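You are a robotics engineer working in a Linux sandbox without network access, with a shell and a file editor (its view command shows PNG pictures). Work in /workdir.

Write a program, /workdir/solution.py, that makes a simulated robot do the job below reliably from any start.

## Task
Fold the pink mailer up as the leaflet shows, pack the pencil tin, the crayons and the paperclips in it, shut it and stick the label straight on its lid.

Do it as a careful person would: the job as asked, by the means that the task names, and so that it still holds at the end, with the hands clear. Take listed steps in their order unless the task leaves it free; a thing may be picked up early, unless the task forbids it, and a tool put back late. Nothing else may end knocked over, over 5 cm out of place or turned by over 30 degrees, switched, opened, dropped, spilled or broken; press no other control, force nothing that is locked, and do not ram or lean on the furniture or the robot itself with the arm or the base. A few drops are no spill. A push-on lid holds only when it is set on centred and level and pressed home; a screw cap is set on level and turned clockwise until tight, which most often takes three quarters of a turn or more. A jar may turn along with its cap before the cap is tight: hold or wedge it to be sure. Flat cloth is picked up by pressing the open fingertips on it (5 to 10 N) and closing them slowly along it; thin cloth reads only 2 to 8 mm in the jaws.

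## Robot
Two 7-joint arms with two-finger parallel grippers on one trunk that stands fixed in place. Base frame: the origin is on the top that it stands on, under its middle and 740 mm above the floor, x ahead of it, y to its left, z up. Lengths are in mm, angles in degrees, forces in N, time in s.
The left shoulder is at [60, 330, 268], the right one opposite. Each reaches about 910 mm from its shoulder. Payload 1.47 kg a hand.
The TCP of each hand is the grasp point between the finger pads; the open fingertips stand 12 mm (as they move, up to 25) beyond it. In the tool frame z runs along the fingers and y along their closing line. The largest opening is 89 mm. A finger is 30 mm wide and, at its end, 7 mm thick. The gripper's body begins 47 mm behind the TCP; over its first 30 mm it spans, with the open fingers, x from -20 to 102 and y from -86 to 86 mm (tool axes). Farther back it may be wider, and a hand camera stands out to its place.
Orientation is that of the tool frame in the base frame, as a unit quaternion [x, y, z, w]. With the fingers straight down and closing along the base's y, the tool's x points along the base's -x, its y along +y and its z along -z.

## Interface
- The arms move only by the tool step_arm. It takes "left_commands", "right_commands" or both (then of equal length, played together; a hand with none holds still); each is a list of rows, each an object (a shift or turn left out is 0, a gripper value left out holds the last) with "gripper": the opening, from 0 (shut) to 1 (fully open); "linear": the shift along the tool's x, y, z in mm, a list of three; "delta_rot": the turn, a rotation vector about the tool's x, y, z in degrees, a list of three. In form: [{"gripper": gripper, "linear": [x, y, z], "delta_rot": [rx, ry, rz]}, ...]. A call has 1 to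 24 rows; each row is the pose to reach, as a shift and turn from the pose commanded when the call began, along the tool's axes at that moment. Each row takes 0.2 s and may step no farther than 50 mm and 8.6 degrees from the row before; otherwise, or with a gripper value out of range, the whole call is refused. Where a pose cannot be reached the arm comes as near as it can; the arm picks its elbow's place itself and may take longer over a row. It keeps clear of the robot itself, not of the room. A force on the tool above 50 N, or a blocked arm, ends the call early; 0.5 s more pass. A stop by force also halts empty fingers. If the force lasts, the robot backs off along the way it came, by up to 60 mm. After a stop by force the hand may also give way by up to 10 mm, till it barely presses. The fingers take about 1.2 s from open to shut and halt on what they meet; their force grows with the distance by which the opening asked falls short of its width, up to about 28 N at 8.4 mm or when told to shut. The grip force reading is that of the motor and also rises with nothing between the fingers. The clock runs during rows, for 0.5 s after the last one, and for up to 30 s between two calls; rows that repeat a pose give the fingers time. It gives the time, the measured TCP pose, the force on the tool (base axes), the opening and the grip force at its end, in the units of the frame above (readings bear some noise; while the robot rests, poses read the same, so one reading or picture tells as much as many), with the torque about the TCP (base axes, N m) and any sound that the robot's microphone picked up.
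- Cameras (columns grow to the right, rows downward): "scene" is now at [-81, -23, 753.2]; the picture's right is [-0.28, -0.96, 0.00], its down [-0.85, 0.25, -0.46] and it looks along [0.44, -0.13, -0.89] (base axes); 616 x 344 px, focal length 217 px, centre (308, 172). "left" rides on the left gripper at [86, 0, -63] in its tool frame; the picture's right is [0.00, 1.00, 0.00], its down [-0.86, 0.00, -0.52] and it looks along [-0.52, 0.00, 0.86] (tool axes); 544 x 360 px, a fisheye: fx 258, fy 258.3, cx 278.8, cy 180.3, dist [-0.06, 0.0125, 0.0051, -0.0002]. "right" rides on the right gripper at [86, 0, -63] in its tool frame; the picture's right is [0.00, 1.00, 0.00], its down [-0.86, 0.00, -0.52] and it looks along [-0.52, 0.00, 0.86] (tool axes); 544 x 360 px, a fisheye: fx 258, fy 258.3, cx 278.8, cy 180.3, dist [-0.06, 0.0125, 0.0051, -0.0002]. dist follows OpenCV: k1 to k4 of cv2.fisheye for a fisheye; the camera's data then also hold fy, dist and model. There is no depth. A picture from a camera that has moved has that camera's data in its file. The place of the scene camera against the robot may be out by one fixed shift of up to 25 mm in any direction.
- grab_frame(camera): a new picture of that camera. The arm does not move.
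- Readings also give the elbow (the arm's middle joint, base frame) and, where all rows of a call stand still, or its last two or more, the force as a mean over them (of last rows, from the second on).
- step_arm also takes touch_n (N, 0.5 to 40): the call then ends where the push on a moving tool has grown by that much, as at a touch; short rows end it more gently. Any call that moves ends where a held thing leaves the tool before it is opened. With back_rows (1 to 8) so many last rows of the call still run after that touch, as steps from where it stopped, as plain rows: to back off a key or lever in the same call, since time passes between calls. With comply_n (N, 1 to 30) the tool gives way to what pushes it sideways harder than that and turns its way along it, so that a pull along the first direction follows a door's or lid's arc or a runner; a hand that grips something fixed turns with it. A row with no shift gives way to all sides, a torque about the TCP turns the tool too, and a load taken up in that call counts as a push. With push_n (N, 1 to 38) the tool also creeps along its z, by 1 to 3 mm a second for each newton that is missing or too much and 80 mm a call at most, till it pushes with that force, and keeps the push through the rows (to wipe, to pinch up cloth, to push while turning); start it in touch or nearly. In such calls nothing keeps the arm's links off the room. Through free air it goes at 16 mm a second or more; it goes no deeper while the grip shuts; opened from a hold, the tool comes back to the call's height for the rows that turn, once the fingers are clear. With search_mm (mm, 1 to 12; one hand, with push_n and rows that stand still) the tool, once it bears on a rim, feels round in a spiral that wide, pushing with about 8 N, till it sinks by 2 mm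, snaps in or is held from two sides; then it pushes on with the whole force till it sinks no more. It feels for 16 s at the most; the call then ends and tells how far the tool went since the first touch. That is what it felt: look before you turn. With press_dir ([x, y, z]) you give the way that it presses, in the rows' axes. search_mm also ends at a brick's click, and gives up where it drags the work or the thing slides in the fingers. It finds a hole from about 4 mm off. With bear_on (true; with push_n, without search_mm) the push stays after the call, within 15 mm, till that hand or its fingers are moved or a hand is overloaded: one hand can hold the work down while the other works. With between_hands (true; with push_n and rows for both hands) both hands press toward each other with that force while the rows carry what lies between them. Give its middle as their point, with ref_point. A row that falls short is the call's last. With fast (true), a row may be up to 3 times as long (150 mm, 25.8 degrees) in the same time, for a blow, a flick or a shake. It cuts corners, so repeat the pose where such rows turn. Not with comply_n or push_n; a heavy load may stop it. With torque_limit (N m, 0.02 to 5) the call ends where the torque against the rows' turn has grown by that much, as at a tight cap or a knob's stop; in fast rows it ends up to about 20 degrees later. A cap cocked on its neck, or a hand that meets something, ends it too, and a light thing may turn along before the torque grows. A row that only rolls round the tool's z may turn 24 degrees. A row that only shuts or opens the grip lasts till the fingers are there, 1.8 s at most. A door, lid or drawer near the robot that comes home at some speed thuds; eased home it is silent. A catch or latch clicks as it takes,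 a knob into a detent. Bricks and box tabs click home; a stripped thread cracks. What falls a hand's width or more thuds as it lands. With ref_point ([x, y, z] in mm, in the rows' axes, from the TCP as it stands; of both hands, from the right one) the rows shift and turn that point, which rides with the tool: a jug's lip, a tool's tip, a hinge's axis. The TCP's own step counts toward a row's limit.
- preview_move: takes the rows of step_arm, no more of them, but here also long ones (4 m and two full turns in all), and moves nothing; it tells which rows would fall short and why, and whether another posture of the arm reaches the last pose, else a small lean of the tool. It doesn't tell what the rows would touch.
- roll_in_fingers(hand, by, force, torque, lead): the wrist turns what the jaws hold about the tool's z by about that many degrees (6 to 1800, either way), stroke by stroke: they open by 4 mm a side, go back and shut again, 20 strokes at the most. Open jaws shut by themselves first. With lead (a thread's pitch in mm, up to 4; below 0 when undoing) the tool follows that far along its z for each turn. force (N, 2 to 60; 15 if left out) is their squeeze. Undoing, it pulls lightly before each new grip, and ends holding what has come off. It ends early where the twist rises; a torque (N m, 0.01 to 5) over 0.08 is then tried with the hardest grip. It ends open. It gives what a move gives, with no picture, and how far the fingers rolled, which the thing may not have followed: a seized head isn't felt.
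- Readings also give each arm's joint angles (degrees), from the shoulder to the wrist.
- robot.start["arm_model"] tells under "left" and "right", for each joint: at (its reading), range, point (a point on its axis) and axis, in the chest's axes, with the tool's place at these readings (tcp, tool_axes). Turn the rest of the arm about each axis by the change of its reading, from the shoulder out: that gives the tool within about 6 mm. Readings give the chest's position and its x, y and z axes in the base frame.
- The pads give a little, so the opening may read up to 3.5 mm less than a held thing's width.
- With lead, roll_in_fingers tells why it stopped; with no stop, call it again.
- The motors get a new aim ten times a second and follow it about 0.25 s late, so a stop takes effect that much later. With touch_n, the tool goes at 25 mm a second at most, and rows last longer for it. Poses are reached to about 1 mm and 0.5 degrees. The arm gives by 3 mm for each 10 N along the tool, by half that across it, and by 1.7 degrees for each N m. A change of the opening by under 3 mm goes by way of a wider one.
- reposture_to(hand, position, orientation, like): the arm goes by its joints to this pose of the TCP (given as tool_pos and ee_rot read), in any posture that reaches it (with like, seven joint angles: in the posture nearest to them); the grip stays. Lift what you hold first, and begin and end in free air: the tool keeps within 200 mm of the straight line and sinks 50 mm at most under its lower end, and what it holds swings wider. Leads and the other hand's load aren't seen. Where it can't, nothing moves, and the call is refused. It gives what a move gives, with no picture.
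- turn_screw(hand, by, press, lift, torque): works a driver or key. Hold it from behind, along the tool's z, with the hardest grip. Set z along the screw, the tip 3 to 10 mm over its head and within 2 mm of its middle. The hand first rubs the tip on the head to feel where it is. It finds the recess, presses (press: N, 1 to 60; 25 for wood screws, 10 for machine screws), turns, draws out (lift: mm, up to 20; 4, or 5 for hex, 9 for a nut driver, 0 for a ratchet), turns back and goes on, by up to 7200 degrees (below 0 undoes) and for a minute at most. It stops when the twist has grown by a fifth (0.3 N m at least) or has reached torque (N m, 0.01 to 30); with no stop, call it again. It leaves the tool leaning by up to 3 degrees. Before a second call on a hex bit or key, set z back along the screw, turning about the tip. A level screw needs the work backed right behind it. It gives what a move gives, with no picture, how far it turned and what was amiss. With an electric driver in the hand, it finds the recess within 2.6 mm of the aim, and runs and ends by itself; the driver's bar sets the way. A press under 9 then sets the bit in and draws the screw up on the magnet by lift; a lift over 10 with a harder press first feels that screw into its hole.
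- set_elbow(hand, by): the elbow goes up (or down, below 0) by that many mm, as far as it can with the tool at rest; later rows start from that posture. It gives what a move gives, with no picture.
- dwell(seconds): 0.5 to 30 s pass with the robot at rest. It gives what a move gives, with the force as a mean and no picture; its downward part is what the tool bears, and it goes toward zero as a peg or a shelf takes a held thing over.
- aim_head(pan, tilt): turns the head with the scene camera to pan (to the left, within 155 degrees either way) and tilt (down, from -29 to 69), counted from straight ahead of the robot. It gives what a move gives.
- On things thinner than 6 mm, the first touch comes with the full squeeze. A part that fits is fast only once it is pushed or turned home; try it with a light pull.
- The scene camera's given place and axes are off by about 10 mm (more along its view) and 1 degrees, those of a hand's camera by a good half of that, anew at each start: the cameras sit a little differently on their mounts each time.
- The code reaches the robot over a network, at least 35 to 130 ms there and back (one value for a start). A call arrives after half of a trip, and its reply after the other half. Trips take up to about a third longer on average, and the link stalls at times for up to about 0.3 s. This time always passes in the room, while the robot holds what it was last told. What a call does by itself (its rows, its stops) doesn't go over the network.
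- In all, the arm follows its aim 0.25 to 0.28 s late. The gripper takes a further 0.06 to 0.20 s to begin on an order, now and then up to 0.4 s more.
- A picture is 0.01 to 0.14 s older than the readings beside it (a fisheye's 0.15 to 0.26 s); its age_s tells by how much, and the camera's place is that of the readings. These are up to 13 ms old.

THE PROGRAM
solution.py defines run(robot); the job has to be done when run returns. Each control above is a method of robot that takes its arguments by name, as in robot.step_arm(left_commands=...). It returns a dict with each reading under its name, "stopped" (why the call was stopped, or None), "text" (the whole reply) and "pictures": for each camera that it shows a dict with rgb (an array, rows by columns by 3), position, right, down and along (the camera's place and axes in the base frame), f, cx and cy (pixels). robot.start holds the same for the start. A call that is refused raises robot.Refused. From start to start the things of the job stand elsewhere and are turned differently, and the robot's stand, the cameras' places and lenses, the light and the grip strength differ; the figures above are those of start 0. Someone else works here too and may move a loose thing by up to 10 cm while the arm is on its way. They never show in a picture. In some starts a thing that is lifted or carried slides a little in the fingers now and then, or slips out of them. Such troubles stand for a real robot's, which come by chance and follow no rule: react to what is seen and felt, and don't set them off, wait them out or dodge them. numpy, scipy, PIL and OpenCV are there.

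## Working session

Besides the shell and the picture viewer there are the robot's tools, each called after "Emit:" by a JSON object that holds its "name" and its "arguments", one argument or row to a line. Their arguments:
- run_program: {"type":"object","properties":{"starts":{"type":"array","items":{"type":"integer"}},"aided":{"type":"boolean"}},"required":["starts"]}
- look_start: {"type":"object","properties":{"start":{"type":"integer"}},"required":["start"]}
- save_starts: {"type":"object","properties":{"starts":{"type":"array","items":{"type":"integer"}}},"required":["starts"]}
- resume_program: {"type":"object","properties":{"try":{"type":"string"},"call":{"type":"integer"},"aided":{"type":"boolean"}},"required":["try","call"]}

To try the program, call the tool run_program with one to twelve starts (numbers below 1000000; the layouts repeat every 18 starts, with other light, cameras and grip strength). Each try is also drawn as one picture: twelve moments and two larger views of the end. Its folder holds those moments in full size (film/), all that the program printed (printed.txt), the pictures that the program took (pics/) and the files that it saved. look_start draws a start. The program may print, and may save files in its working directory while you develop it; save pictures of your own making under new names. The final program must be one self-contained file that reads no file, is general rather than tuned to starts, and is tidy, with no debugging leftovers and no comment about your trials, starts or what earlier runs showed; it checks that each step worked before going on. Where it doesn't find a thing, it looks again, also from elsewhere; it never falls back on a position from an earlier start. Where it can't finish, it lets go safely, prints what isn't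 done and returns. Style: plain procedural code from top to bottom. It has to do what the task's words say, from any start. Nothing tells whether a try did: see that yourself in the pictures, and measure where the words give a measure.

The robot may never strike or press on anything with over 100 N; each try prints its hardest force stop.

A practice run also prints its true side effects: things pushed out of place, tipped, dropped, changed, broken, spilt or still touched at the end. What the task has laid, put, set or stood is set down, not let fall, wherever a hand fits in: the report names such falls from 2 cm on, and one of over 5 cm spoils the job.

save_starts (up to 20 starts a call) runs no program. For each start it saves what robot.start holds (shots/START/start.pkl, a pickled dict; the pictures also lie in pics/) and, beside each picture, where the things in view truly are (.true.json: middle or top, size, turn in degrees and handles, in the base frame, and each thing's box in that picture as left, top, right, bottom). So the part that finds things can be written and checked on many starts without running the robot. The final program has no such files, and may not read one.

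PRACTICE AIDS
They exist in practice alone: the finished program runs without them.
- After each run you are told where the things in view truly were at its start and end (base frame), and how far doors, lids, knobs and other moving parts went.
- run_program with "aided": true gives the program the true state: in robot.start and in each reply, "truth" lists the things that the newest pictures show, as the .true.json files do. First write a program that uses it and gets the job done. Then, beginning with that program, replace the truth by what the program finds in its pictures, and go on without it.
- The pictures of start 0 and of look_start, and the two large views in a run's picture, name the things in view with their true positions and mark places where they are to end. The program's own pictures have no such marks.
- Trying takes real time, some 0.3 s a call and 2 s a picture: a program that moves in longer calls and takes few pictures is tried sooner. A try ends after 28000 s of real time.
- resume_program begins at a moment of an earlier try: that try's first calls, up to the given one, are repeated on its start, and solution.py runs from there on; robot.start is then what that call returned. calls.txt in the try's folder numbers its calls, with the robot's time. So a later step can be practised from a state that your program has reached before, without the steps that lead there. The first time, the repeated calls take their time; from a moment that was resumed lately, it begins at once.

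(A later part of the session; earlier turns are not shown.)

```bash
cd /workdir && ./o
```

```text
15:42
runs/031_start0
#1 148s pressed d(0.3,-2.0,0.0) F90 B71 L8 -fe81 L[1.1,-0.8,4.7]w3 R[-0.6,-0.2,-1.2]w0
#7 158s bite 3.2 d(0.5,-0.8,-0.1) F90 B71 L8 -fe81 +w1? L[0.9,0.1,4.6]w3 R[-1.5,-0.0,-0.0]w89
#8 159s bite 6.1 d(2.1,-1.2,-0.4) F90 B71 L8 -fe81 +w1? L[3.1,0.0,5.0]w3 R[-5.0,0.9,0.1]w89
#9 161s prise0 d(2.1,-1.0,-0.5) F90 B71 L8 -fe81 -o2 -t2 -i2 +w1? L[3.3,-0.4,4.8]w3 R[-3.3,0.3,0.1]w89
#10 162s prise2 d(2.7,-1.0,-0.5) F90 B71 L8 -fe81 -o2 -t8 -i8 +w1? L[3.6,-0.5,4.2]w3 R[-5.2,1.1,0.8]w89
#11 164s prise4 d(2.9,-1.2,-0.2) F90 B71 L8 -fe81 -o2 -t15 -i15 +w1? L[3.9,-0.0,4.7]w3 R[-5.8,0.6,1.4]w89
#12 165s prise6 d(2.9,-1.2,-0.4) F90 B71 L8 -fe81 -t25 -i20 +w1? L[4.0,-0.1,4.5]w3 R[-3.9,0.5,1.8]w89
#14 168s free d(0.7,-0.8,-0.1) F90 B71 L8 -fe81 -t9 -i7 +w1? L[1.0,-0.1,4.0]w3 R[-0.1,-0.2,0.3]w89
#15 173s pinched d(1.9,0.0,-0.5) F90 B71 L8 -fe81 -t72 -i19 +w1? L[1.9,0.2,4.1]w4 R[-2.8,-0.1,1.2]w3
#16 174s rise0 d(2.1,1.2,-1.3) z15 tilt5 F90 B71 L8 -fe81 -o2 -t80 -i6 +o2 +t3 +w1? L[13.6,5.8,19.3]w4 R[-14.8,-1.3,-9.0]w4
#17 176s rise3 d(6.5,0.0,-2.4) z31 tilt10 F92 B71 L8 -fe81 -o2 -t96 -i4 +o2 +t6 +w1? L[16.3,5.7,24.2]w4 R[-19.8,-1.9,-8.4]w14
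  #18 STOP stopped in row 5 (right hand): the held thing left the tool; the commanded pose is now the measured one
#19 179s rise6 d(3.5,3.0,-1.0) z12 tilt4 F89 B69 L8 -fe81 -t54 -i8 +o2 +t2 +w1? L[-0.2,-0.3,-0.2]w3 R[-0.1,0.1,-0.0]w0
#23 185s left d(4.5,3.2,-0.8) z12 tilt4 F89 B69 L8 -fe81 -t54 -i8 +o2 +t2 +w1? L[-0.4,-0.2,1.6]w3 R[-0.1,-0.3,0.4]w40
#24 187s outside d(4.5,3.2,-0.8) z12 tilt4 F89 B69 L8 -fe81 -t54 -i8 +o2 +t2 +w1? L[-0.1,0.4,0.3]w3 R[0.0,-1.0,-0.1]w64
#25 189s in0 d(5.5,3.2,-0.9) z11 tilt4 F88 B69 L8 -fe81 -t94 -i12 +o2 +t1 +w1? L[2.0,0.2,-0.7]w3 R[-1.4,-0.2,0.8]w65
#26 191s in2 d(4.7,3.2,-1.3) z11 tilt4 F88 B69 L8 -fe82 -t133 -i16 +o2 +t1 +w1? L[1.3,-0.1,-0.6]w3 R[-1.0,-0.2,1.4]w64
#27 192s in4 d(5.1,3.0,-1.1) z11 tilt4 F88 B69 L8 -fe86 -o1 -t137 -i16 +o2 +t1 +w1? L[1.0,-0.0,-0.4]w3 R[-0.8,0.1,0.7]w64
#29 195s fork0.0 d(0.5,-4.2,0.8) z14 tilt4 F77 B69 L8 -fe88 -t141 -i15 +o2 +t1 +w1? L[0.3,-0.3,-0.6]w3 R[-0.4,0.0,0.8]w64
#30 197s fork1.0 d(0.7,-3.8,0.7) z14 tilt4 F77 B69 L8 -fe89 -t142 -i15 +o2 +t1 +w1? L[0.3,0.3,-1.0]w3 R[-0.3,-0.3,1.1]w62
#31 198s fork2.0 d(0.5,-4.2,0.8) z14 tilt4 F77 B69 L8 -fe89 -t144 -i15 +o2 +t1 +w1? L[0.2,-0.3,-0.8]w3 R[-0.5,-0.2,0.9]w58
#32 199s fork3.0 d(0.5,-4.2,0.9) z14 tilt4 F77 B69 L8 -fe90 -o-1 -t145 -i14 +o2 +t1 +w1? L[0.1,0.2,-0.4]w3 R[-0.2,-0.2,1.0]w52
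#33 200s fork4.0 d(0.5,-4.2,0.8) z14 tilt4 F77 B69 L8 -fe94 -o-2 -t150 -i15 +o2 +t1 +w1? L[-0.2,-0.1,-0.9]w3 R[0.1,0.1,1.1]w45
#34 202s fork5.0 d(1.5,-3.8,0.8) z13 tilt4 F77 B69 L8 -fe100 -o-3 -t156 -i15 +o2 +t1 +w1? L[-0.0,0.2,-1.2]w3 R[-0.0,-0.2,1.5]w35
#35 203s fork6.0 d(1.5,-4.0,1.0) z13 tilt4 F77 B69 L8 -fe102 -o-3 -t156 -i18 +o2 +t1 +w1? L[-0.1,0.6,-1.6]w3 R[0.4,0.1,2.0]w27
#36 204s fork7.0 d(0.1,-4.0,1.1) z12 tilt4 F76 B69 L8 -fe100 -o-7 -t156 -i18 +o2 +t1 +w1? L[-2.5,-0.1,-1.6]w3 R[2.7,0.0,2.2]w19
#37 206s fork8.0 d(-2.5,-4.0,1.7) z12 tilt4 F76 B69 L8 -fe96 -o-14 -t151 -i23 +o2 +t1 +w1? L[-5.6,-0.5,-0.7]w3 R[5.6,0.7,3.0]w12
#38 207s squeezed d(-1.1,-4.0,1.6) z11 tilt4 F75 B69 L8 -fe90 -o-12 -t122 -i54 +o2 +t1 +w1? L[-4.8,0.0,-0.6]w3 R[4.3,-0.0,2.2]w4
#39 208s open d(1.3,-4.0,1.1) z12 tilt4 F76 B69 L8 -fe97 -o-5 -t134 -i40 +o2 +t1 +w1? L[-1.6,0.0,-0.7]w3 R[1.4,0.1,1.2]w30
#40 210s left d(1.5,-4.0,0.6) z13 tilt4 F76 B69 L8 -fe81 -t92 -i25 +o2 +t1 +w1? L[-0.1,-0.2,0.6]w3 R[-0.4,0.5,-0.7]w30
end 209.8 real 213 cpu 1
```

```bash
cd /workdir && ls && wc -l dev/*.py
```

```text
b
dev
o
pics
runs
shots
solution.py
start0
   20 dev/cam.py
  347 dev/core.py
   81 dev/dbg.py
   19 dev/e1.py
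   31 dev/e2.py
   24 dev/e3.py
   23 dev/e4.py
   28 dev/e5.py
   32 dev/fake.py
  220 dev/job.py
    9 dev/lg.py
  146 dev/lib0.py
    8 dev/lint.py
   10 dev/mont.py
   16 dev/t1.py
   11 dev/t2.py
   12 dev/x1.py
   31 dev/x2.py
    8 dev/x3.py
   14 dev/x4.py
 1090 total
```

```bash
cd /workdir && cat dev/core.py
```

```text
"""Fold the pink mailer, pack it, shut it and label it.

Lengths are in mm, angles in degrees, forces in N. Poses are 4 x 4 matrices.
The mailer's own frame has its origin on the table under the middle of its floor,
u along its length, v toward its lid and z up.
"""
from types import SimpleNamespace

import cv2
import numpy as np
from scipy.optimize import least_squares
from scipy.spatial.transform import Rotation

HANDS = ('left', 'right')
OTHER = {'left': 'right', 'right': 'left'}
OPEN = 89.0
U, V, UP = np.eye(3)

st = SimpleNamespace()


class Failed(Exception):
    """A step did not work, and the job cannot go on."""


# ---------------------------------------------------------------- geometry

def sin(degrees):
    return np.sin(np.radians(degrees))


def cos(degrees):
    return np.cos(np.radians(degrees))


def unit(vector):
    vector = np.asarray(vector, float)
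    return vector / np.linalg.norm(vector)


def heading(vector):
    return np.degrees(np.arctan2(vector[1], vector[0]))


def wrap(angle, period=360):
    return (angle + period / 2) % period - period / 2


def pose(place=(0, 0, 0), axes=np.eye(3)):
    result = np.eye(4)
    result[:3, :3] = axes
    result[:3, 3] = place
    return result


def spin(vector):
    """Axes turned by a rotation vector."""
    return Rotation.from_rotvec(vector, degrees=True).as_matrix()


def spin_of(axes):
    return Rotation.from_matrix(axes).as_rotvec(degrees=True)


def turn_about(point, vector):
    axes = spin(vector)
    return pose(np.asarray(point, float) - axes @ point, axes)


def flat_pose(x, y, yaw, z=0.0):
    return pose((x, y, z), spin(UP * yaw))


def carry(frame, points):
    return np.asarray(points, float) @ frame[:3, :3].T + frame[:3, 3]


def tool_axes(along, camera):
    """Axes of a hand whose fingers point along one way, with its camera toward another."""
    z = unit(along)
    x = unit(camera - z * np.dot(camera, z))
    return np.column_stack([x, np.cross(z, x), z])


def tip_reach(opening):
    """How far the fingertips stand beyond the TCP: the fingers swing on links 55 mm long."""
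    return np.sqrt(55 ** 2 - (opening / 2 - 9) ** 2) - 30


def tips_at(point, axes, opening=0.0, finger=None):
    """The hand's pose and opening that put the middle of the fingertips at a point.

    With finger (a direction), the inner edge of the fingertip on that side goes there instead.
    """
    side = 0 if finger is None else np.sign(np.dot(finger, axes[:, 1]))
    return pose(point - axes @ [0, side * opening / 2, tip_reach(opening)], axes), opening


# ---------------------------------------------------------------- the arms' postures

def forward(hand, joints):
    """Tool places, tool axes, joint places and joint axes for an array of postures."""
    model = st.model[hand]
    axes = np.tile(np.eye(3), (len(joints), 1, 1))
    shift = np.tile(st.chest, (len(joints), 1))
    points, directions = [], []
    for i, (point, axis) in enumerate(zip(np.array(model['point']), map(unit, model['axis']))):
        points.append(axes @ point + shift)
        directions.append(axes @ axis)
        cross = np.cross(np.eye(3), axis)
        angle = (joints[:, i] - model['at'][i])[:, None, None]
        axes = axes @ (np.eye(3) + sin(angle) * cross + (1 - cos(angle)) * (cross @ cross))
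        shift = points[-1] - axes @ point
    return (axes @ model['tcp'] + shift, axes @ np.transpose(model['tool_axes']),
            np.stack(points, 1), np.stack(directions, 1))


def inverse(hand, target, seeds, rounds):
    """The postures near the seeds that reach a pose, and by how much each one misses it."""
    low, high = np.transpose(st.model[hand]['range'])
    joints = np.array(seeds, float)
    for _ in range(rounds):
        place, axes, points, directions = forward(hand, joints)
        twist = np.radians(spin_of(target[:3, :3] @ axes.transpose(0, 2, 1)))
        error = np.hstack([(target[:3, 3] - place) / 300, twist])
        rates = np.concatenate([np.cross(directions, place[:, None] - points) / 300, directions], 2)
        gram = rates.transpose(0, 2, 1) @ rates + 1e-3 * np.eye(6)
        step = np.degrees(rates @ np.linalg.solve(gram, error[..., None]))[..., 0]
        step /= np.maximum(1, abs(step).max(1, keepdims=True) / 20)
        joints = np.clip(joints + step, low + 3, high - 3)
    return joints, 300 * np.linalg.norm(error, axis=1)


def arm_balls(hand, joints, opening):
    """Balls that fill an arm from its shoulder to its knuckles: middles for each posture, and radii."""
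    place, axes, points, directions = forward(hand, joints)
    shoulder, upper, elbow, wrist, flange = (points[:, i] for i in (1, 2, 3, 4, 6))
    fore = directions[:, 4] * np.sign(np.sum(directions[:, 4] * (wrist - elbow), 1, keepdims=True))
    balls = [(shoulder + (upper - shoulder) * part, 65) for part in (0.35, 0.7)] + [(elbow, 70)]
    balls += [(wrist - fore * back, 50) for back in (240, 160, 80, 0)]
    balls += [(flange - axes[:, :, 2] * back, 48) for back in (95, 35)]
    knuckle = 34 + 0.36 * opening
    for spot, radius in (((0, 0, -120), 54), ((0, 18, -75), 38), ((0, -18, -75), 38), ((90, 0, -80), 25),
                         ((0, knuckle, -55), 20), ((0, -knuckle, -55), 20)):
        balls.append((place + axes @ spot, radius))
    return np.stack([ball[0] for ball in balls], 1), np.array([ball[1] for ball in balls])


def block_distance(points, block):
    """Distance of points from a block, given as its pose, half sizes and the radius that rounds it."""
    frame, half, radius = block
    beyond = abs((points - frame[:3, 3]) @ frame[:3, :3]) - half
    return np.linalg.norm(np.maximum(beyond, 0), axis=-1) + np.minimum(beyond.max(-1), 0) - radius


def robot_blocks():
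    """The fixed parts of the robot: the arms' columns, and the camera's mast with its foot and head."""
    blocks = [(pose(st.chest * [1, 1, 0.5] + st.model[hand]['point'][0]), (0, 0, 134), 70) for hand in HANDS]
    return blocks + [(pose((-25, 0, 400)), (0, 0, 400), 24), (pose((-10, 0, 40)), (0, 0, 55), 55),
                     (pose((-60, 0, 750)), (0, 0, 0), 90)]


def room_around(hand, joints, opening, blocks=(), load=0.0):
    """For each posture, the least room between the arm and the robot, the table and what stands on it.

    With load, a ball of that radius at the TCP has to keep clear too.
    """
    middles, radii = arm_balls(hand, joints, opening)
    if load:
        middles = np.concatenate([middles, forward(hand, joints)[0][:, None]], 1)
        radii = np.append(radii, load)
    other = OTHER[hand]
    other_middles, other_radii = arm_balls(other, posture(other)[None], width(other))
    gaps = np.linalg.norm(middles[:, :, None] - other_middles[0], axis=-1) - other_radii
    gaps = np.minimum(gaps.min(-1), middles[..., 2] + 20)
    for block in [*robot_blocks(), *st.furniture, *blocks]:
        gaps[:, 2:] = np.minimum(gaps[:, 2:], block_distance(middles[:, 2:], block))
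    return (gaps - radii).min(1)


def rate_postures(hand, path):
    """Postures for the first pose of a path, best first, each with the least margin that it keeps along the path."""
    first = path[0][0]
    model = st.model[hand]
    low, high = np.transpose(model['range'])
    swing = model['axis'][0][2] * heading(first[:3, 3] - 247 * first[:3, 2] - model['point'][0])
    joints = np.array([[swing - elbow, -10, elbow, 125, roll, bend, twist]
                       for elbow in (0, -35, 35, -70, 70)
                       for roll, bend in ((0, 60), (-80, 50), (80, 50), (-80, -40), (80, -40), (0, -30))
                       for twist in (-110, 0, 110)] + [posture(hand)])
    starts, margin = None, np.inf
    for target, opening in path:
        before = joints
        joints, miss = inverse(hand, target, joints, 30 if starts is None else 12)
        if starts is None:
            starts = before = joints
        margin = np.minimum.reduce([
            np.broadcast_to(margin, miss.shape), 60 - 30 * miss, 130 - abs(joints - before).max(1),
            2 * np.minimum(joints - low, high - joints).min(1) - 6, 2 * abs(joints[:, 5]) + 5,
            room_around(hand, joints, opening) + 15])
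    cost = (0.15 * abs(starts[:, 2]) + 0.2 * np.maximum(abs(starts[:, 1]) - 40, 0) + 6 * (starts[:, 5] < 0)
            + 0.04 * abs(starts - posture(hand)).max(1) - np.minimum(margin, 45))
    order = np.argsort(cost)
    return starts[order], margin[order]


# ---------------------------------------------------------------- moving

def note(reply):
    """Keep the readings of a reply. A stop sets both hands' aims back to where they are."""
    st.reading = reply
    if reply['stopped']:
        st.aim = {hand: tool_pose(hand) for hand in HANDS}
    return reply


def tool_pose(hand):
    return pose(st.reading[hand + '_tool_pos'], Rotation.from_quat(st.reading[hand + '_ee_rot']).as_matrix())


def posture(hand):
    return np.array(st.reading[hand + '_joint angles'])


def width(hand):
    return st.reading[hand + '_width']


def force(hand):
    return np.array(st.reading.get(hand + '_mean force', st.reading[hand + '_contact_force']))


def move(hand, path, step=40.0, rest=0, **options):
    """Take a hand along a path of (pose, opening) in steps of at most so many mm; tell whether it stopped early.

    The last pose is held for rest more rows, which gives a mean force.
    """
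    rows, last = [], st.aim[hand]
    for target, opening in path:
        shift = target[:3, 3] - last[:3, 3]
        twist = spin_of(last[:3, :3].T @ target[:3, :3])
        count = int(max(np.linalg.norm(shift) / step, np.linalg.norm(twist) / 8)) + 1
        rows += [(pose(last[:3, 3] + shift * part, last[:3, :3] @ spin(twist * part)), opening)
                 for part in np.arange(1, count + 1) / count]
        last = target
    rows += rows[-1:] * rest
    while rows:
        count = len(rows) if len(rows) <= 24 else min(24, len(rows) - rest - 1)
        origin = np.linalg.inv(st.aim[hand])
        commands = [{'linear': (origin @ target)[:3, 3].tolist(),
                     'delta_rot': spin_of((origin @ target)[:3, :3]).tolist(),
                     'gripper': float(np.clip(opening / OPEN, 0, 1))} for target, opening in rows[:count]]
        reply = note(st.robot.step_arm(**{hand + '_commands': commands}, **options))
        st.opening[hand] = rows[count - 1][1]
        if reply['stopped']:
            if 'held thing' not in reply['stopped']:
                return True
            gaps = [np.linalg.norm((target - st.aim[hand])[:3] * [50, 50, 50, 1]) for target, _ in rows[:count]]
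            count = int(np.argmin(gaps))
        elif any(key.startswith(hand + ' hand out of reach') for key in reply):
            st.aim[hand] = tool_pose(hand)
            return True
        else:
            st.aim[hand] = rows[count - 1][0]
        rows = rows[count:]
    return False


def settle(hand):
    """In free air, take the hand's measured pose for its aim if the two have come apart."""
    gap = np.linalg.inv(st.aim[hand]) @ tool_pose(hand)
    if np.linalg.norm(gap[:3, 3]) > 1 or np.linalg.norm(spin_of(gap[:3, :3])) > 0.5:
        st.aim[hand] = tool_pose(hand)


def shift(hand, by, opening=None, **options):
    opening = st.opening[hand] if opening is None else opening
    return move(hand, [(pose(by) @ st.aim[hand], opening)], **options)


def grip(hand, opening):
    shift(hand, (0, 0, 0), opening)
    return width(hand)


def reposture(hand, joints, target=None):
    """Go by the joints to a posture; tell whether the arm got there."""
    if target is None:
        place, axes = forward(hand, joints[None])[:2]
        target = pose(place[0], axes[0])
    try:
        reply = note(st.robot.reposture_to(
            hand=hand, position=target[:3, 3].tolist(), like=joints.tolist(),
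            orientation=Rotation.from_matrix(target[:3, :3]).as_quat().tolist()))
    except st.robot.Refused:
        return False
    if not reply['stopped']:
        st.aim[hand] = target
        settle(hand)
    return not reply['stopped']


def routes(hand, goal, load):
    """Ways from the arm's posture to another, as the postures passed on the way, the best one first."""
    now = posture(hand)

    def raised(joints, by):
        place, axes = forward(hand, joints[None])[:2]
        return inverse(hand, pose(place[0] + by * UP, axes[0]), joints[None], 12)[0][0]

    def upright(joints):
        return np.array([joints[0] + joints[2], -20, 0, 105, joints[4] / 2, 80, joints[6]])

    ways = [[]] + [[raised((now + goal) / 2, by)] for by in (80, 180)]
    ways += [[raised(now, up), raised(goal, down)] for up, down in ((100, 100), (60, 200), (200, 60), (220, 220))]
    ways += [[upright((now + goal) / 2)], [raised(now, 150), upright((now + goal) / 2), raised(goal, 150)]]
    costs = []
    for way in ways:
        stops = [now, *way, goal]
        track = np.vstack([np.linspace(a, b, 16) for a, b in zip(stops, stops[1:])])
        room = room_around(hand, track, width(hand), mailer_blocks(), load)
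        from_ends = [room[end] + 0.5 * abs(track - track[end]).max(1) for end in (0, -1)]
        lack = np.minimum(np.minimum(*from_ends), 35) - room
        costs.append(max(lack.max(), 5) + 2 * len(way))
    return [ways[i] for i in np.argsort(costs)]


def travel(hand, path, load=40.0):
    """Bring a hand through free air to the start of a path, in a posture that suits the whole path."""
    target, opening = path[0]
    postures, margins = rate_postures(hand, path)
    if margins[0] < -25:
        raise Failed(f'the {hand} hand cannot reach its work')
    if abs(opening - st.opening[hand]) > 1:
        grip(hand, opening)
    for attempt in range(6):
        way = routes(hand, postures[0], load)[attempt]
        if all(reposture(hand, joints) for joints in way) and reposture(hand, postures[0], target):
            return
    raise Failed(f'the {hand} arm found no way to its work')


def park(hand):
    """Bring a hand, shut, high in front of its own shoulder, where its camera sees that half of the table."""
    shoulder = st.model[hand]['point'][0]
    travel(hand, [(pose((shoulder[0] + 340, shoulder[1] * 1.1, 340), tool_axes(-UP, U)), 0)])
```

```bash
cd /workdir && cat dev/job.py && cat dev/dbg.py && cat dev/x2.py && cat dev/x3.py && cat b o
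```

```text
# ---------------------------------------------------------------- folding

FRONT, BACK = np.array([0, -64, 1.5]), np.array([0, 64, 1.5])


def mailer_blocks():
    return [(st.mailer @ frame, half, 0) for frame, half in st.bulk]


def on_mailer(*path):
    return [(st.mailer @ target, opening) for target, opening in path]


def above(waypoint, height):
    return pose(height * UP) @ waypoint[0], waypoint[1]


def leaning(toward, angle, camera):
    """Axes of a hand that points down, with its wrist leaning toward one side."""
    return spin(np.cross(UP, unit(toward)) * angle) @ tool_axes(-UP, camera)


def hand_on(side):
    """The hand that works at the mailer's +u end (side 1) or its -u end (side -1)."""
    return 'left' if side * st.mailer[1, 0] > 0 else 'right'


def fingertips(hand):
    return carry(tool_pose(hand), (0, 0, tip_reach(width(hand))))


def pushing(point, normal, axes):
    """The shut hand with its fingertips against a point of a panel that faces along normal."""
    x, y, z = normal @ axes
    clearance = 15 * abs(x) + max(half * abs(y) + back * z for half, back in ((7, 0), (13, 15), (13, 27)))
    return tips_at(point + normal * clearance, axes)


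def hold_down(hand, spot, axes, newtons):
    """Press on the mailer with shut fingers, and keep pressing."""
    down, = on_mailer(pushing(np.array([*spot, 3]), UP, axes))
    travel(hand, [above(down, 130), down])
    move(hand, [above(down, 3)])
    shift(hand, (0, 0, 0), rest=7, push_n=newtons, bear_on=True, comply_n=2, press_dir=(-axes[2]).tolist())


def let_up(hand, height=130):
    shift(hand, 25 * UP, step=12)
    settle(hand)
    shift(hand, (height - 25) * UP)


def at_edge(hinge, edge, angle, axes, opening=OPEN, depth=0.0, bite=0.0):
    """The open hand with the inside of one finger behind the free edge of a long wall that stands at an angle.

    The finger reaches past the edge by depth and aims into it by bite.
    """
    out = unit(hinge * V)
    point = carry(turn_about(hinge, np.cross(out, UP) * angle), [*edge, 0.7] - bite * out)
    return on_mailer(tips_at(point + depth * axes[:, 2], axes, opening, out))[0]


def prise_front_wall(hand, side):
    """Lift the flat front wall by one fingertip that pushes on its edge, far enough for its crease to take a set."""
    def at(angle, bite):
        return at_edge(FRONT, (side * 30, -139), angle, leaning(-V, 3, side * U), bite=bite)

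    travel(hand, [above(at(0, -8), 110), at(0, -8), at(90, 0), above(at(180, 0), 180)])
    move(hand, [above(at(0, -8), 4)], rest=1)
    sag = (st.aim[hand] - tool_pose(hand))[2, 3]
    move(hand, [above(at(0, -8), sag)])
    bite, push = -1, 0
    while push < 9.5:
        bite += np.clip((11 - push) / 1.2, 1, 5)
        if bite > 20:
            raise Failed('no edge')
        move(hand, [above(at(0, bite), sag)], step=4, rest=4)
        push = -force(hand) @ st.mailer[:3, 1]; D(f'bite {bite:.1f}')
    move(hand, [above(at(angle, bite), sag) for angle in np.linspace(0, 47, 8)], rest=6); D('prised')
    move(hand, [at(40, bite), at(33, bite), at(26, bite), at(23, -14)])


def on_front_wall(u, opening, lean):
    """The hand with the upright front wall between its fingers, leaning toward the nearer end."""
    end = np.sign(u) * U
    return st.mailer @ tips_at((u, -64, 46), leaning(end, lean, end), 3)[0], opening


def catch_front_wall(hand, side):
    def at(angle, lean, opening, depth, bite):
        return at_edge(FRONT, (side * 30, -139), angle, leaning(-V, lean, side * U), opening, depth, bite)

    move(hand, [at(22, 15, 70, 0, -14), at(20, 25, 60, 19, -14), at(20, 25, 60, 19, 0)]
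         + [at(angle, min(25, 90 - angle), min(60, 115 - angle), 18 + angle / 8, 0) for angle in range(30, 91, 10)]
         + [on_front_wall(side * 30, 0, 0)], rest=5)


def floor_lifted(side, angle):
    return st.mailer @ pose(128 * np.array([0, 1 - cos(angle), sin(angle)])) @ np.linalg.inv(st.mailer) @ on_front_wall(side * 30, 0, 0)[0], 0


def front_wall_turned(side, angle, opening=0):
    return st.mailer @ turn_about(FRONT, U * (90 - angle)) @ np.linalg.inv(st.mailer) @ on_front_wall(side * 30, 0, 0)[0], opening


def behind_lid(side, angle):
    over = np.interp(angle, (80, 105), (0, 1))
    axes = (spin(-U * np.interp(angle, (60, 90), (5, 0)))
            @ leaning(side * U, np.interp(angle, (25, 80), (5, 28)), side * U + 0.36 * over * V))
    depth = np.interp(angle, (25, 85), (35, 25))
    return at_edge(BACK, (side * (126 - 22 * over), 251), angle, axes, OPEN, depth * (1 - over), depth * over)


def raise_back_wall(hand, side):
    path = [behind_lid(side, angle) for angle in np.linspace(24, 150, 16)]
    clear = pose(st.mailer[:3, 1] * 16) @ path[0][0], OPEN
    travel(hand, [above(clear, 90), clear, *path[::3]])
    move(hand, [clear]); D('behind')
    slow(hand, path[1:], 'over', 5); wait(4); D('held'); snap('scene', 'lid')
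    move(hand, path[:5:-1], rest=2); D('rest')
    shift(hand, st.mailer[:3, 0] * side * 50 + 50 * UP)


def behind_ear(side, end, angle, radius=50):
    along, normal = np.array([side * cos(angle), -end * sin(angle), 0]), np.array([side * sin(angle), end * cos(angle), 0])
    if end < 0:
        axes = leaning(side * U, 12, side * U)
    else:
        turn = np.clip(angle - 10, 0, 80)
        toward = np.array([side * cos(turn), -sin(turn), 0])
        axes = leaning(toward, np.interp(angle, (25, 80), (39, 20)), toward)
    return on_mailer(pushing([side * 104.5, end * 68, np.interp(angle, (30, 90), (20, 32)) if end > 0 else 42] + radius * along + 1.5 * normal, normal, axes))[0]


def fold_ears(hand, side):
    out = st.mailer[:3, 0] * side
    for end in (-1, 1):
        path = [behind_ear(side, end, angle) for angle in np.linspace(-20, 140, 13)]
        way_in = [above(path[0], 90)] if end < 0 else [(pose(out * 60 + up * UP) @ path[0][0], 0) for up in (90, 0)]
        travel(hand, way_in + path[::3])
        move(hand, way_in + path[:1]); D('ear')
        slow(hand, path[1:], 'ear', 4); wait(3); D('held'); snap(hand, f'ear{side}{end}')
        move(hand, path[:6:-1] + [above(path[7], 90)], rest=2); D('rest')


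def take_front_wall(hand, side):
    closing = [(pose(st.mailer[:3, 1] * -opening / 7) @ on_front_wall(side * 45, 0, 22)[0], opening) for opening in (70, 55, 40, 25, 10, 0)]
    travel(hand, [above(closing[0], 100), closing[0]])
    move(hand, closing, rest=5); D('pinch')
    if not 1.5 < width(hand) < 5: raise Failed('pinch')


def leave_front_wall(hand):
    grip(hand, 40)
    shift(hand, 110 * UP)


def on_edge(flap, angle, lean, opening=OPEN, depth=0.0, bite=0.0):
    """The open hand with the inside of one finger behind a flap's free edge, reaching past it by depth and aiming into it by bite."""
    axes = leaning(-V, lean, flap.camera * U)
    point = carry(turn_about(1.5 * UP, -U * angle), (0, bite - flap.length, 0.7))
    return st.mailer @ flap.frame @ tips_at(point + depth * axes[:, 2], axes, opening, -V)[0], opening


def on_flap(flap, rise=0.0, opening=0.0):
    """The hand with an upright flap between its fingers, while the panel that the flap hangs on has risen by an angle."""
    point = 46 * UP + flap.base * np.array([0, 1 - cos(rise), sin(rise)])
    return st.mailer @ flap.frame @ tips_at(point, tool_axes(-UP, flap.camera * U), 3)[0], opening


def pick_up_flap(hand, flap, newtons):
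    travel(hand, [above(on_edge(flap, 0, 3, bite=-8), 110), on_edge(flap, 0, 3), on_edge(flap, 20, 25), on_flap(flap), on_flap(flap, 80)])
    move(hand, [above(on_edge(flap, 0, 3, bite=-8), 4)], rest=1)
    sag = (st.aim[hand] - tool_pose(hand))[2, 3]
    move(hand, [above(on_edge(flap, 0, 3, bite=-8), sag)])
    bite, push = -1, 0
    while push < newtons - 1.5:
        bite += np.clip((newtons - push) / 1.2, 1, 5)
        if bite > 20:
            raise Failed('no edge')
        move(hand, [above(on_edge(flap, 0, 3, bite=bite), sag)], step=4, rest=4)
        push = -force(hand) @ (st.mailer @ flap.frame)[:3, 1]; D(f'bite {bite:.1f}')
    slow(hand, [above(on_edge(flap, angle, 3, bite=bite), sag) for angle in np.linspace(0, 47, 8)], 'prise', 2); wait(1)
    move(hand, [on_edge(flap, angle, 3, bite=bite) for angle in (40, 33, 26)] + [on_edge(flap, 23, 3, bite=-14)], rest=2); D('free')
    move(hand, [on_edge(flap, 22, 15, 70, 0, -14), on_edge(flap, 20, 25, 60, 19, -14)]
         + [on_edge(flap, angle, min(25, 90 - angle), min(60, 115 - angle), 18 + angle / 8) for angle in range(20, 91, 10)]
         + [on_flap(flap)], rest=5); D('pinched')
    if not 1.5 < width(hand) < 5.5: raise Failed('pinch')


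def raise_side(hand, side):
    flap = SimpleNamespace(frame=flat_pose(side * 183, 0, side * 90), length=82, base=75, camera=-side)
    pick_up_flap(hand, flap, 5)
    slow(hand, [on_flap(flap, rise) for rise in range(10, 91, 10)], 'rise', 3); wait(2)
    move(hand, [on_flap(flap, rise) for rise in (80, 70, 60, 50)])
    grip(hand, 40); shift(hand, 50 * UP); D('left')


def fork(side, u, z, lean, opening):
    return on_mailer(tips_at((side * u, -10, z), leaning(side * U, lean, -V), opening, side * U))[0]


def roll_side(hand, side):
    move(hand, [fork(side, 260, 190, 20, 64), fork(side, 240, 60, 45, 64)]); D('outside')
    slow(hand, [fork(side, *row, 45, 64) for row in ((200, 50), (170, 45), (150, 45), (130, 54), (120, 57), (110, 58))], 'in', 2, step=15)


def squeeze(hand, side):
    fold = [fork(side, *row) for row in ((110, 58, 35, 64), (110, 56, 25, 62), (110, 54, 15, 58), (110, 52, 5, 52),
                                              (110, 44, 0, 44), (110, 36, 0, 35), (110, 32, 0, 27), (110, 30, 0, 19), (110, 30, 0, 11))]
    for i, row in enumerate(fold):
        slow(hand, [row], f'fork{i}.', 1, step=10)
        if force(hand)[2] > 12:
            move(hand, fold[i::-1] + [fork(side, 118, 58, 45, 64)])
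            return False
    grip(hand, 0); D('squeezed')
    grip(hand, 30); D('open')
    shift(hand, 110 * UP); D('left'); snap(hand, f'rolled{side}')
    return True

# ================================================================ DEV ONLY
import pickle, builtins, time as _time, traceback
LOG=[]; TR={}
def P(*a):
    with open('out.txt','a') as f: builtins.print(*a,file=f)
class Spy:
    def __init__(s,r):
        s.r=r; s.start=dict(r.start); s.Refused=r.Refused; s.n=0; s.t=r.start.get('time',0)
        s.start.setdefault('arm_model',MODEL); s.seen(s.start)
    def seen(s,r):
        s.t=r.get('time',s.t)
        for t in r.get('truth',[]): TR[t['name'].replace('pink mailer ','')]=dict(t,t=s.t)
    def __getattr__(s,name):
        def f(**kw):
            try: r=getattr(s.r,name)(**kw)
            except s.r.Refused as e:
                s.n+=1; P(f'  #{s.n} REFUSED',name,str(e)[:150],np.round(kw.get('position',0)),np.round(kw.get('like',0))); raise
            s.n+=1; s.seen(r)
            LOG.append((s.n,name,kw,{k:v for k,v in r.items() if k not in('pictures','text')}))
            ex={k:v for k,v in r.items() if not k.startswith(('left_','right_','chest','head','left joints','right joints','stopped','stops so')) and k not in('text','time','truth','pictures','taken')}
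            if ex: P(f'  #{s.n} EXTRA',str(ex)[:250])
            if r.get('stopped') and 'as was asked' not in r['stopped']: P(f'  #{s.n} STOP',r['stopped'][:130])
            if name=='reposture_to':
                d=np.array(r[kw['hand']+'_joint angles'])-kw['like']
                if abs(d).max()>15: P(f'  #{s.n} posture',kw['hand'],np.round(kw['like']),'got',r[kw['hand']+'_joint angles'])
            return r
        return f
def snap(c,name):
    r=st.robot.grab_frame(camera=c); p=r['pictures'][c]
    pickle.dump((p,{k:v for k,v in st.reading.items() if k not in('pictures','text')},dict(TR)),open(name+'.pkl','wb')); cv2.imwrite(name+'.png',p['rgb'][:,:,::-1])
    return p
def dev_init(robot):
    robot=Spy(robot)
    st.robot=robot; st.model=robot.start['arm_model']; st.reading=robot.start
    if 'left_tool_pos' not in robot.start: st.reading=robot.dwell(seconds=0.5)
    st.chest=np.array(st.reading['chest position']); st.furniture=[]
    st.aim={h:tool_pose(h) for h in HANDS}; st.opening={h:(OPEN if width(h)>87 else width(h)) for h in HANDS}
def run(robot):
    t0=_time.time(); dev_init(robot)
    try: main()
    except Exception: P(traceback.format_exc()[-900:])
    P('end',st.reading['time'],'real',round(_time.time()-t0),'cpu',round(_time.process_time()))
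    pickle.dump(LOG,open('log.pkl','wb'))
MODEL= {'left': {'at': [41.91, 4.95, 7.93, 95.48, -0.69, 79.62, -130.06], 'range': [[-175.0, 175.0], [-116.0, 118.0], [-175.0, 175.0], [-3.0, 181.0], [-175.0, 175.0], [-95.0, 178.0], [-175.0, 175.0]], 'point': [[60.0, 330.0, 0.0], [60.0, 330.0, 0.0], [78.8, 313.1, 291.9], [112.5, 273.1, 287.5], [339.1, 5.2, 302.0], [339.1, 5.2, 302.0], [388.0, -53.0, 205.0]], 'axis': [[0.0, 0.0, -1.0], [0.668, 0.7442, 0.0], [-0.0642, 0.0576, -0.9963], [0.7639, 0.6452, -0.0119], [-0.6331, 0.7528, 0.1802], [0.7654, 0.6436, 0.0], [0.0, 0.0, 1.0]], 'slides': [False, False, False, False, False, False, False], 'tcp': [388.0, -53.0, 55.2], 'tool_axes': [[-1.0, 0.0, 0.0], [0.0, 1.0, 0.0], [0.0, 0.0, -1.0]]}, 'right': {'at': [-89.46, -14.88, 0.58, 124.01, 0.15, 70.87, 91.05], 'range': [[-175.0, 175.0], [-116.0, 118.0], [-175.0, 175.0], [-3.0, 181.0], [-175.0, 175.0], [-95.0, 178.0], [-175.0, 175.0]], 'point': [[60.0, -330.0, 0.0], [60.0, -330.0, 0.0], [59.3, -254.8, 283.2], [60.3, -305.5, 296.7], [66.9, -654.4, 257.6], [66.9, -654.4, 257.6], [68.3, -730.4, 160.6]], 'axis': [[0.0, 0.0, 1.0], [1.0, 0.0095, 0.0], [-0.0024, 0.2567, 0.9665], [0.9998, 0.0193, -0.0026], [0.0173, -0.9446, -0.3278], [0.9998, 0.0184, 0.0], [0.0, 0.0, -1.0]], 'slides': [False, False, False, False, False, False, False], 'tcp': [68.3, -730.4, 10.8], 'tool_axes': [[-1.0, 0.0, 0.0], [0.0, 1.0, 0.0], [0.0, 0.0, -1.0]]}}
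FLAT={'pink mailer':(0,0),'front wall':(0,-64),'back wall':(0,64),'right outer wall':(108,0),'left outer wall':(-108,0)}
def true_frame():
    now=st.robot.t; A=[];B=[];w=0
    for n,uv in FLAT.items():
        if n in TR and TR[n]['t']==now:
            A.append(complex(*uv)); B.append(complex(*TR[n].get('pivot',TR[n]['centre'])[:2]))
            if 'axis' in TR[n]: w+=4000*complex(*TR[n]['axis'][:2])/(complex(*uv)/abs(complex(*uv))*-1j)
    if not A: return None
    A=np.array(A);B=np.array(B); w+=np.sum((B-B.mean())*np.conj(A-A.mean()))
    if TR['pink mailer']['t']==now: w+=3000*np.exp(1j*np.radians(TR['pink mailer']['yaw']))
    w/=abs(w); c=B.mean()-w*A.mean()
    return flat_pose(c.real,c.imag,np.degrees(np.angle(w)))
SH={'front wall':'F','back wall':'B','lid':'L','tuck flap':'T'}
for _s in('left','right'):
    for _n,_k in (('front ear','fe'),('back ear','be'),('outer wall','o'),('wall top','t'),('inner wall','i'),('lid wing','w')): SH[_s+' '+_n]=('+' if _s=='right' else '-')+_k
def D(tag):
    now=st.robot.t; T=true_frame(); B=getattr(st,'mailer',np.eye(4)); s=''
    if T is not None: E=np.linalg.inv(B)@T; s=f"d({E[0,3]:.1f},{E[1,3]:.1f},{heading(E[:,0]):.1f})"
    m=TR.get('pink mailer')
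    if m and m['t']==now and (m['tilt'] or m['centre'][2]>2): s+=f" z{m['centre'][2]:.0f} tilt{m['tilt']}"
    for n in ('lid','left back ear','right back ear'):
        if 'back wall' in TR and TR['back wall']['t']!=now and n in TR and TR[n]['t']==now:
            q=carry(np.linalg.inv(B if T is None else T),TR[n]['pivot']); TR['back wall'].update(t=now+1e-9,now=heading((q[1]-64,q[2]-1.5))); break
    a=' '.join(f"{k}{TR[n]['now']:.0f}{'' if TR[n]['t']==now else '~' if TR[n]['t']>now else '?'}" for n,k in SH.items() if n in TR and abs(TR[n]['now'])>1)
    f=' '.join(h[0].upper()+str((B[:3,:3].T@force(h)).round(1).tolist()).replace(' ','')+f'w{width(h):.0f}' for h in HANDS)
    P(f"#{st.robot.n} {now:.0f}s {tag} {s} {a} {f}")
    if m and m['centre'][2]<-10: raise Failed('fell')
def slow(hand,path,tag,every=1,**kw):
    for i in range(0,len(path),every):
        r=move(hand,path[i:i+every],rest=2,**kw); D(f'{tag}{i}')
    return r
def locate():
    st.robot.grab_frame(camera='scene'); st.mailer=true_frame()
def wait(t): note(st.robot.dwell(seconds=t))
def bulk(back):
    st.bulk=[(pose((0,0,40)),(165,75,40)),(turn_about(BACK,U*back)@pose((0,198,0)),(162,134,10))]
def bulk(back):
    st.bulk=[(pose((0,0,40)),(165,75,40)),(turn_about(BACK,U*back)@pose((0,198,0)),(162,134,10))]
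def main():
    st.bulk=[]
    for h in sorted(HANDS,key=lambda h:-abs(tool_pose(h)[1,3])): park(h)
    note(st.robot.aim_head(pan=0,tilt=65)); locate()
    s=1 if st.mailer[1,3]*st.mailer[1,0]>0 else -1
    near,far=hand_on(s),hand_on(-s)
    ax=leaning(-s*U,28,-s*U)
    hold_down(far,(s*15,48),ax,22); D('hold')
    prise_front_wall(near,s); catch_front_wall(near,s); D('pinch')
    let_up(far,26); move(far,on_mailer(pushing(np.array([s*15,100,25]),UP,ax),pushing(np.array([s*15,100,6]),UP,ax)))
    shift(far,(0,0,0),rest=7,push_n=22,bear_on=True,comply_n=2,press_dir=(-ax[2]).tolist()); D('hop')
    slow(near,[floor_lifted(s,a) for a in np.linspace(7,72,10)],'lift',5); wait(3); D('lifted')
    move(near,[floor_lifted(s,a) for a in (60,50,40,34)]); D('lowered')
    let_up(far); shift(far,st.mailer[:3,0]*-s*60)
    st.mailer=flat_pose(360,-125,90)
    move(near,[floor_lifted(s,34)],step=15); D('slid')
    park(far)
    move(near,[floor_lifted(s,a) for a in (25,15,7,0)],rest=2); D('down')
    path=[front_wall_turned(s,a) for a in np.linspace(90,139,8)]
    move(near,path); wait(4); D('over')
    move(near,path[::-1]+[front_wall_turned(s,82)],rest=2); D('back')
    leave_front_wall(near); D('left'); bulk(30)
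    hold_down(near,(s*190,0),leaning(s*U,30,-V),30); D('hold2')
    raise_back_wall(far,-s); bulk(82)
    take_front_wall(far,-s); let_up(near)
    fold_ears(near,s)
    take_front_wall(near,s); leave_front_wall(far)
    fold_ears(far,-s)
    roll_side(far,-s)
def main():
    st.mailer=flat_pose(360,-127.5,90); s=-1; near,far='right','left'; bulk(70); st.opening['left']=0
    shift(far,(-12,0,-2),0); st.mailer[0,3]-=12; level=st.aim[far]; D('pressed')
    raise_side(near,s)
    roll_side(near,s)
    for a in (78,82,85,88,90):
        move(far,[(st.mailer@turn_about(FRONT,U*(90-a))@np.linalg.inv(st.mailer)@level,0)])
        if squeeze(near,s): break
#!/bin/bash
cd /workdir; f=""; for x in "$@"; do f="$f dev/$x.py"; done; cat $f > solution.py; python dev/lint.py; date +%H:%M:%S
#!/bin/bash
date +%H:%M; cd /workdir; d=$(ls -d runs/* | sort -V | tail -1); echo $d; cut -c1-${1:-260} $d/out.txt
```

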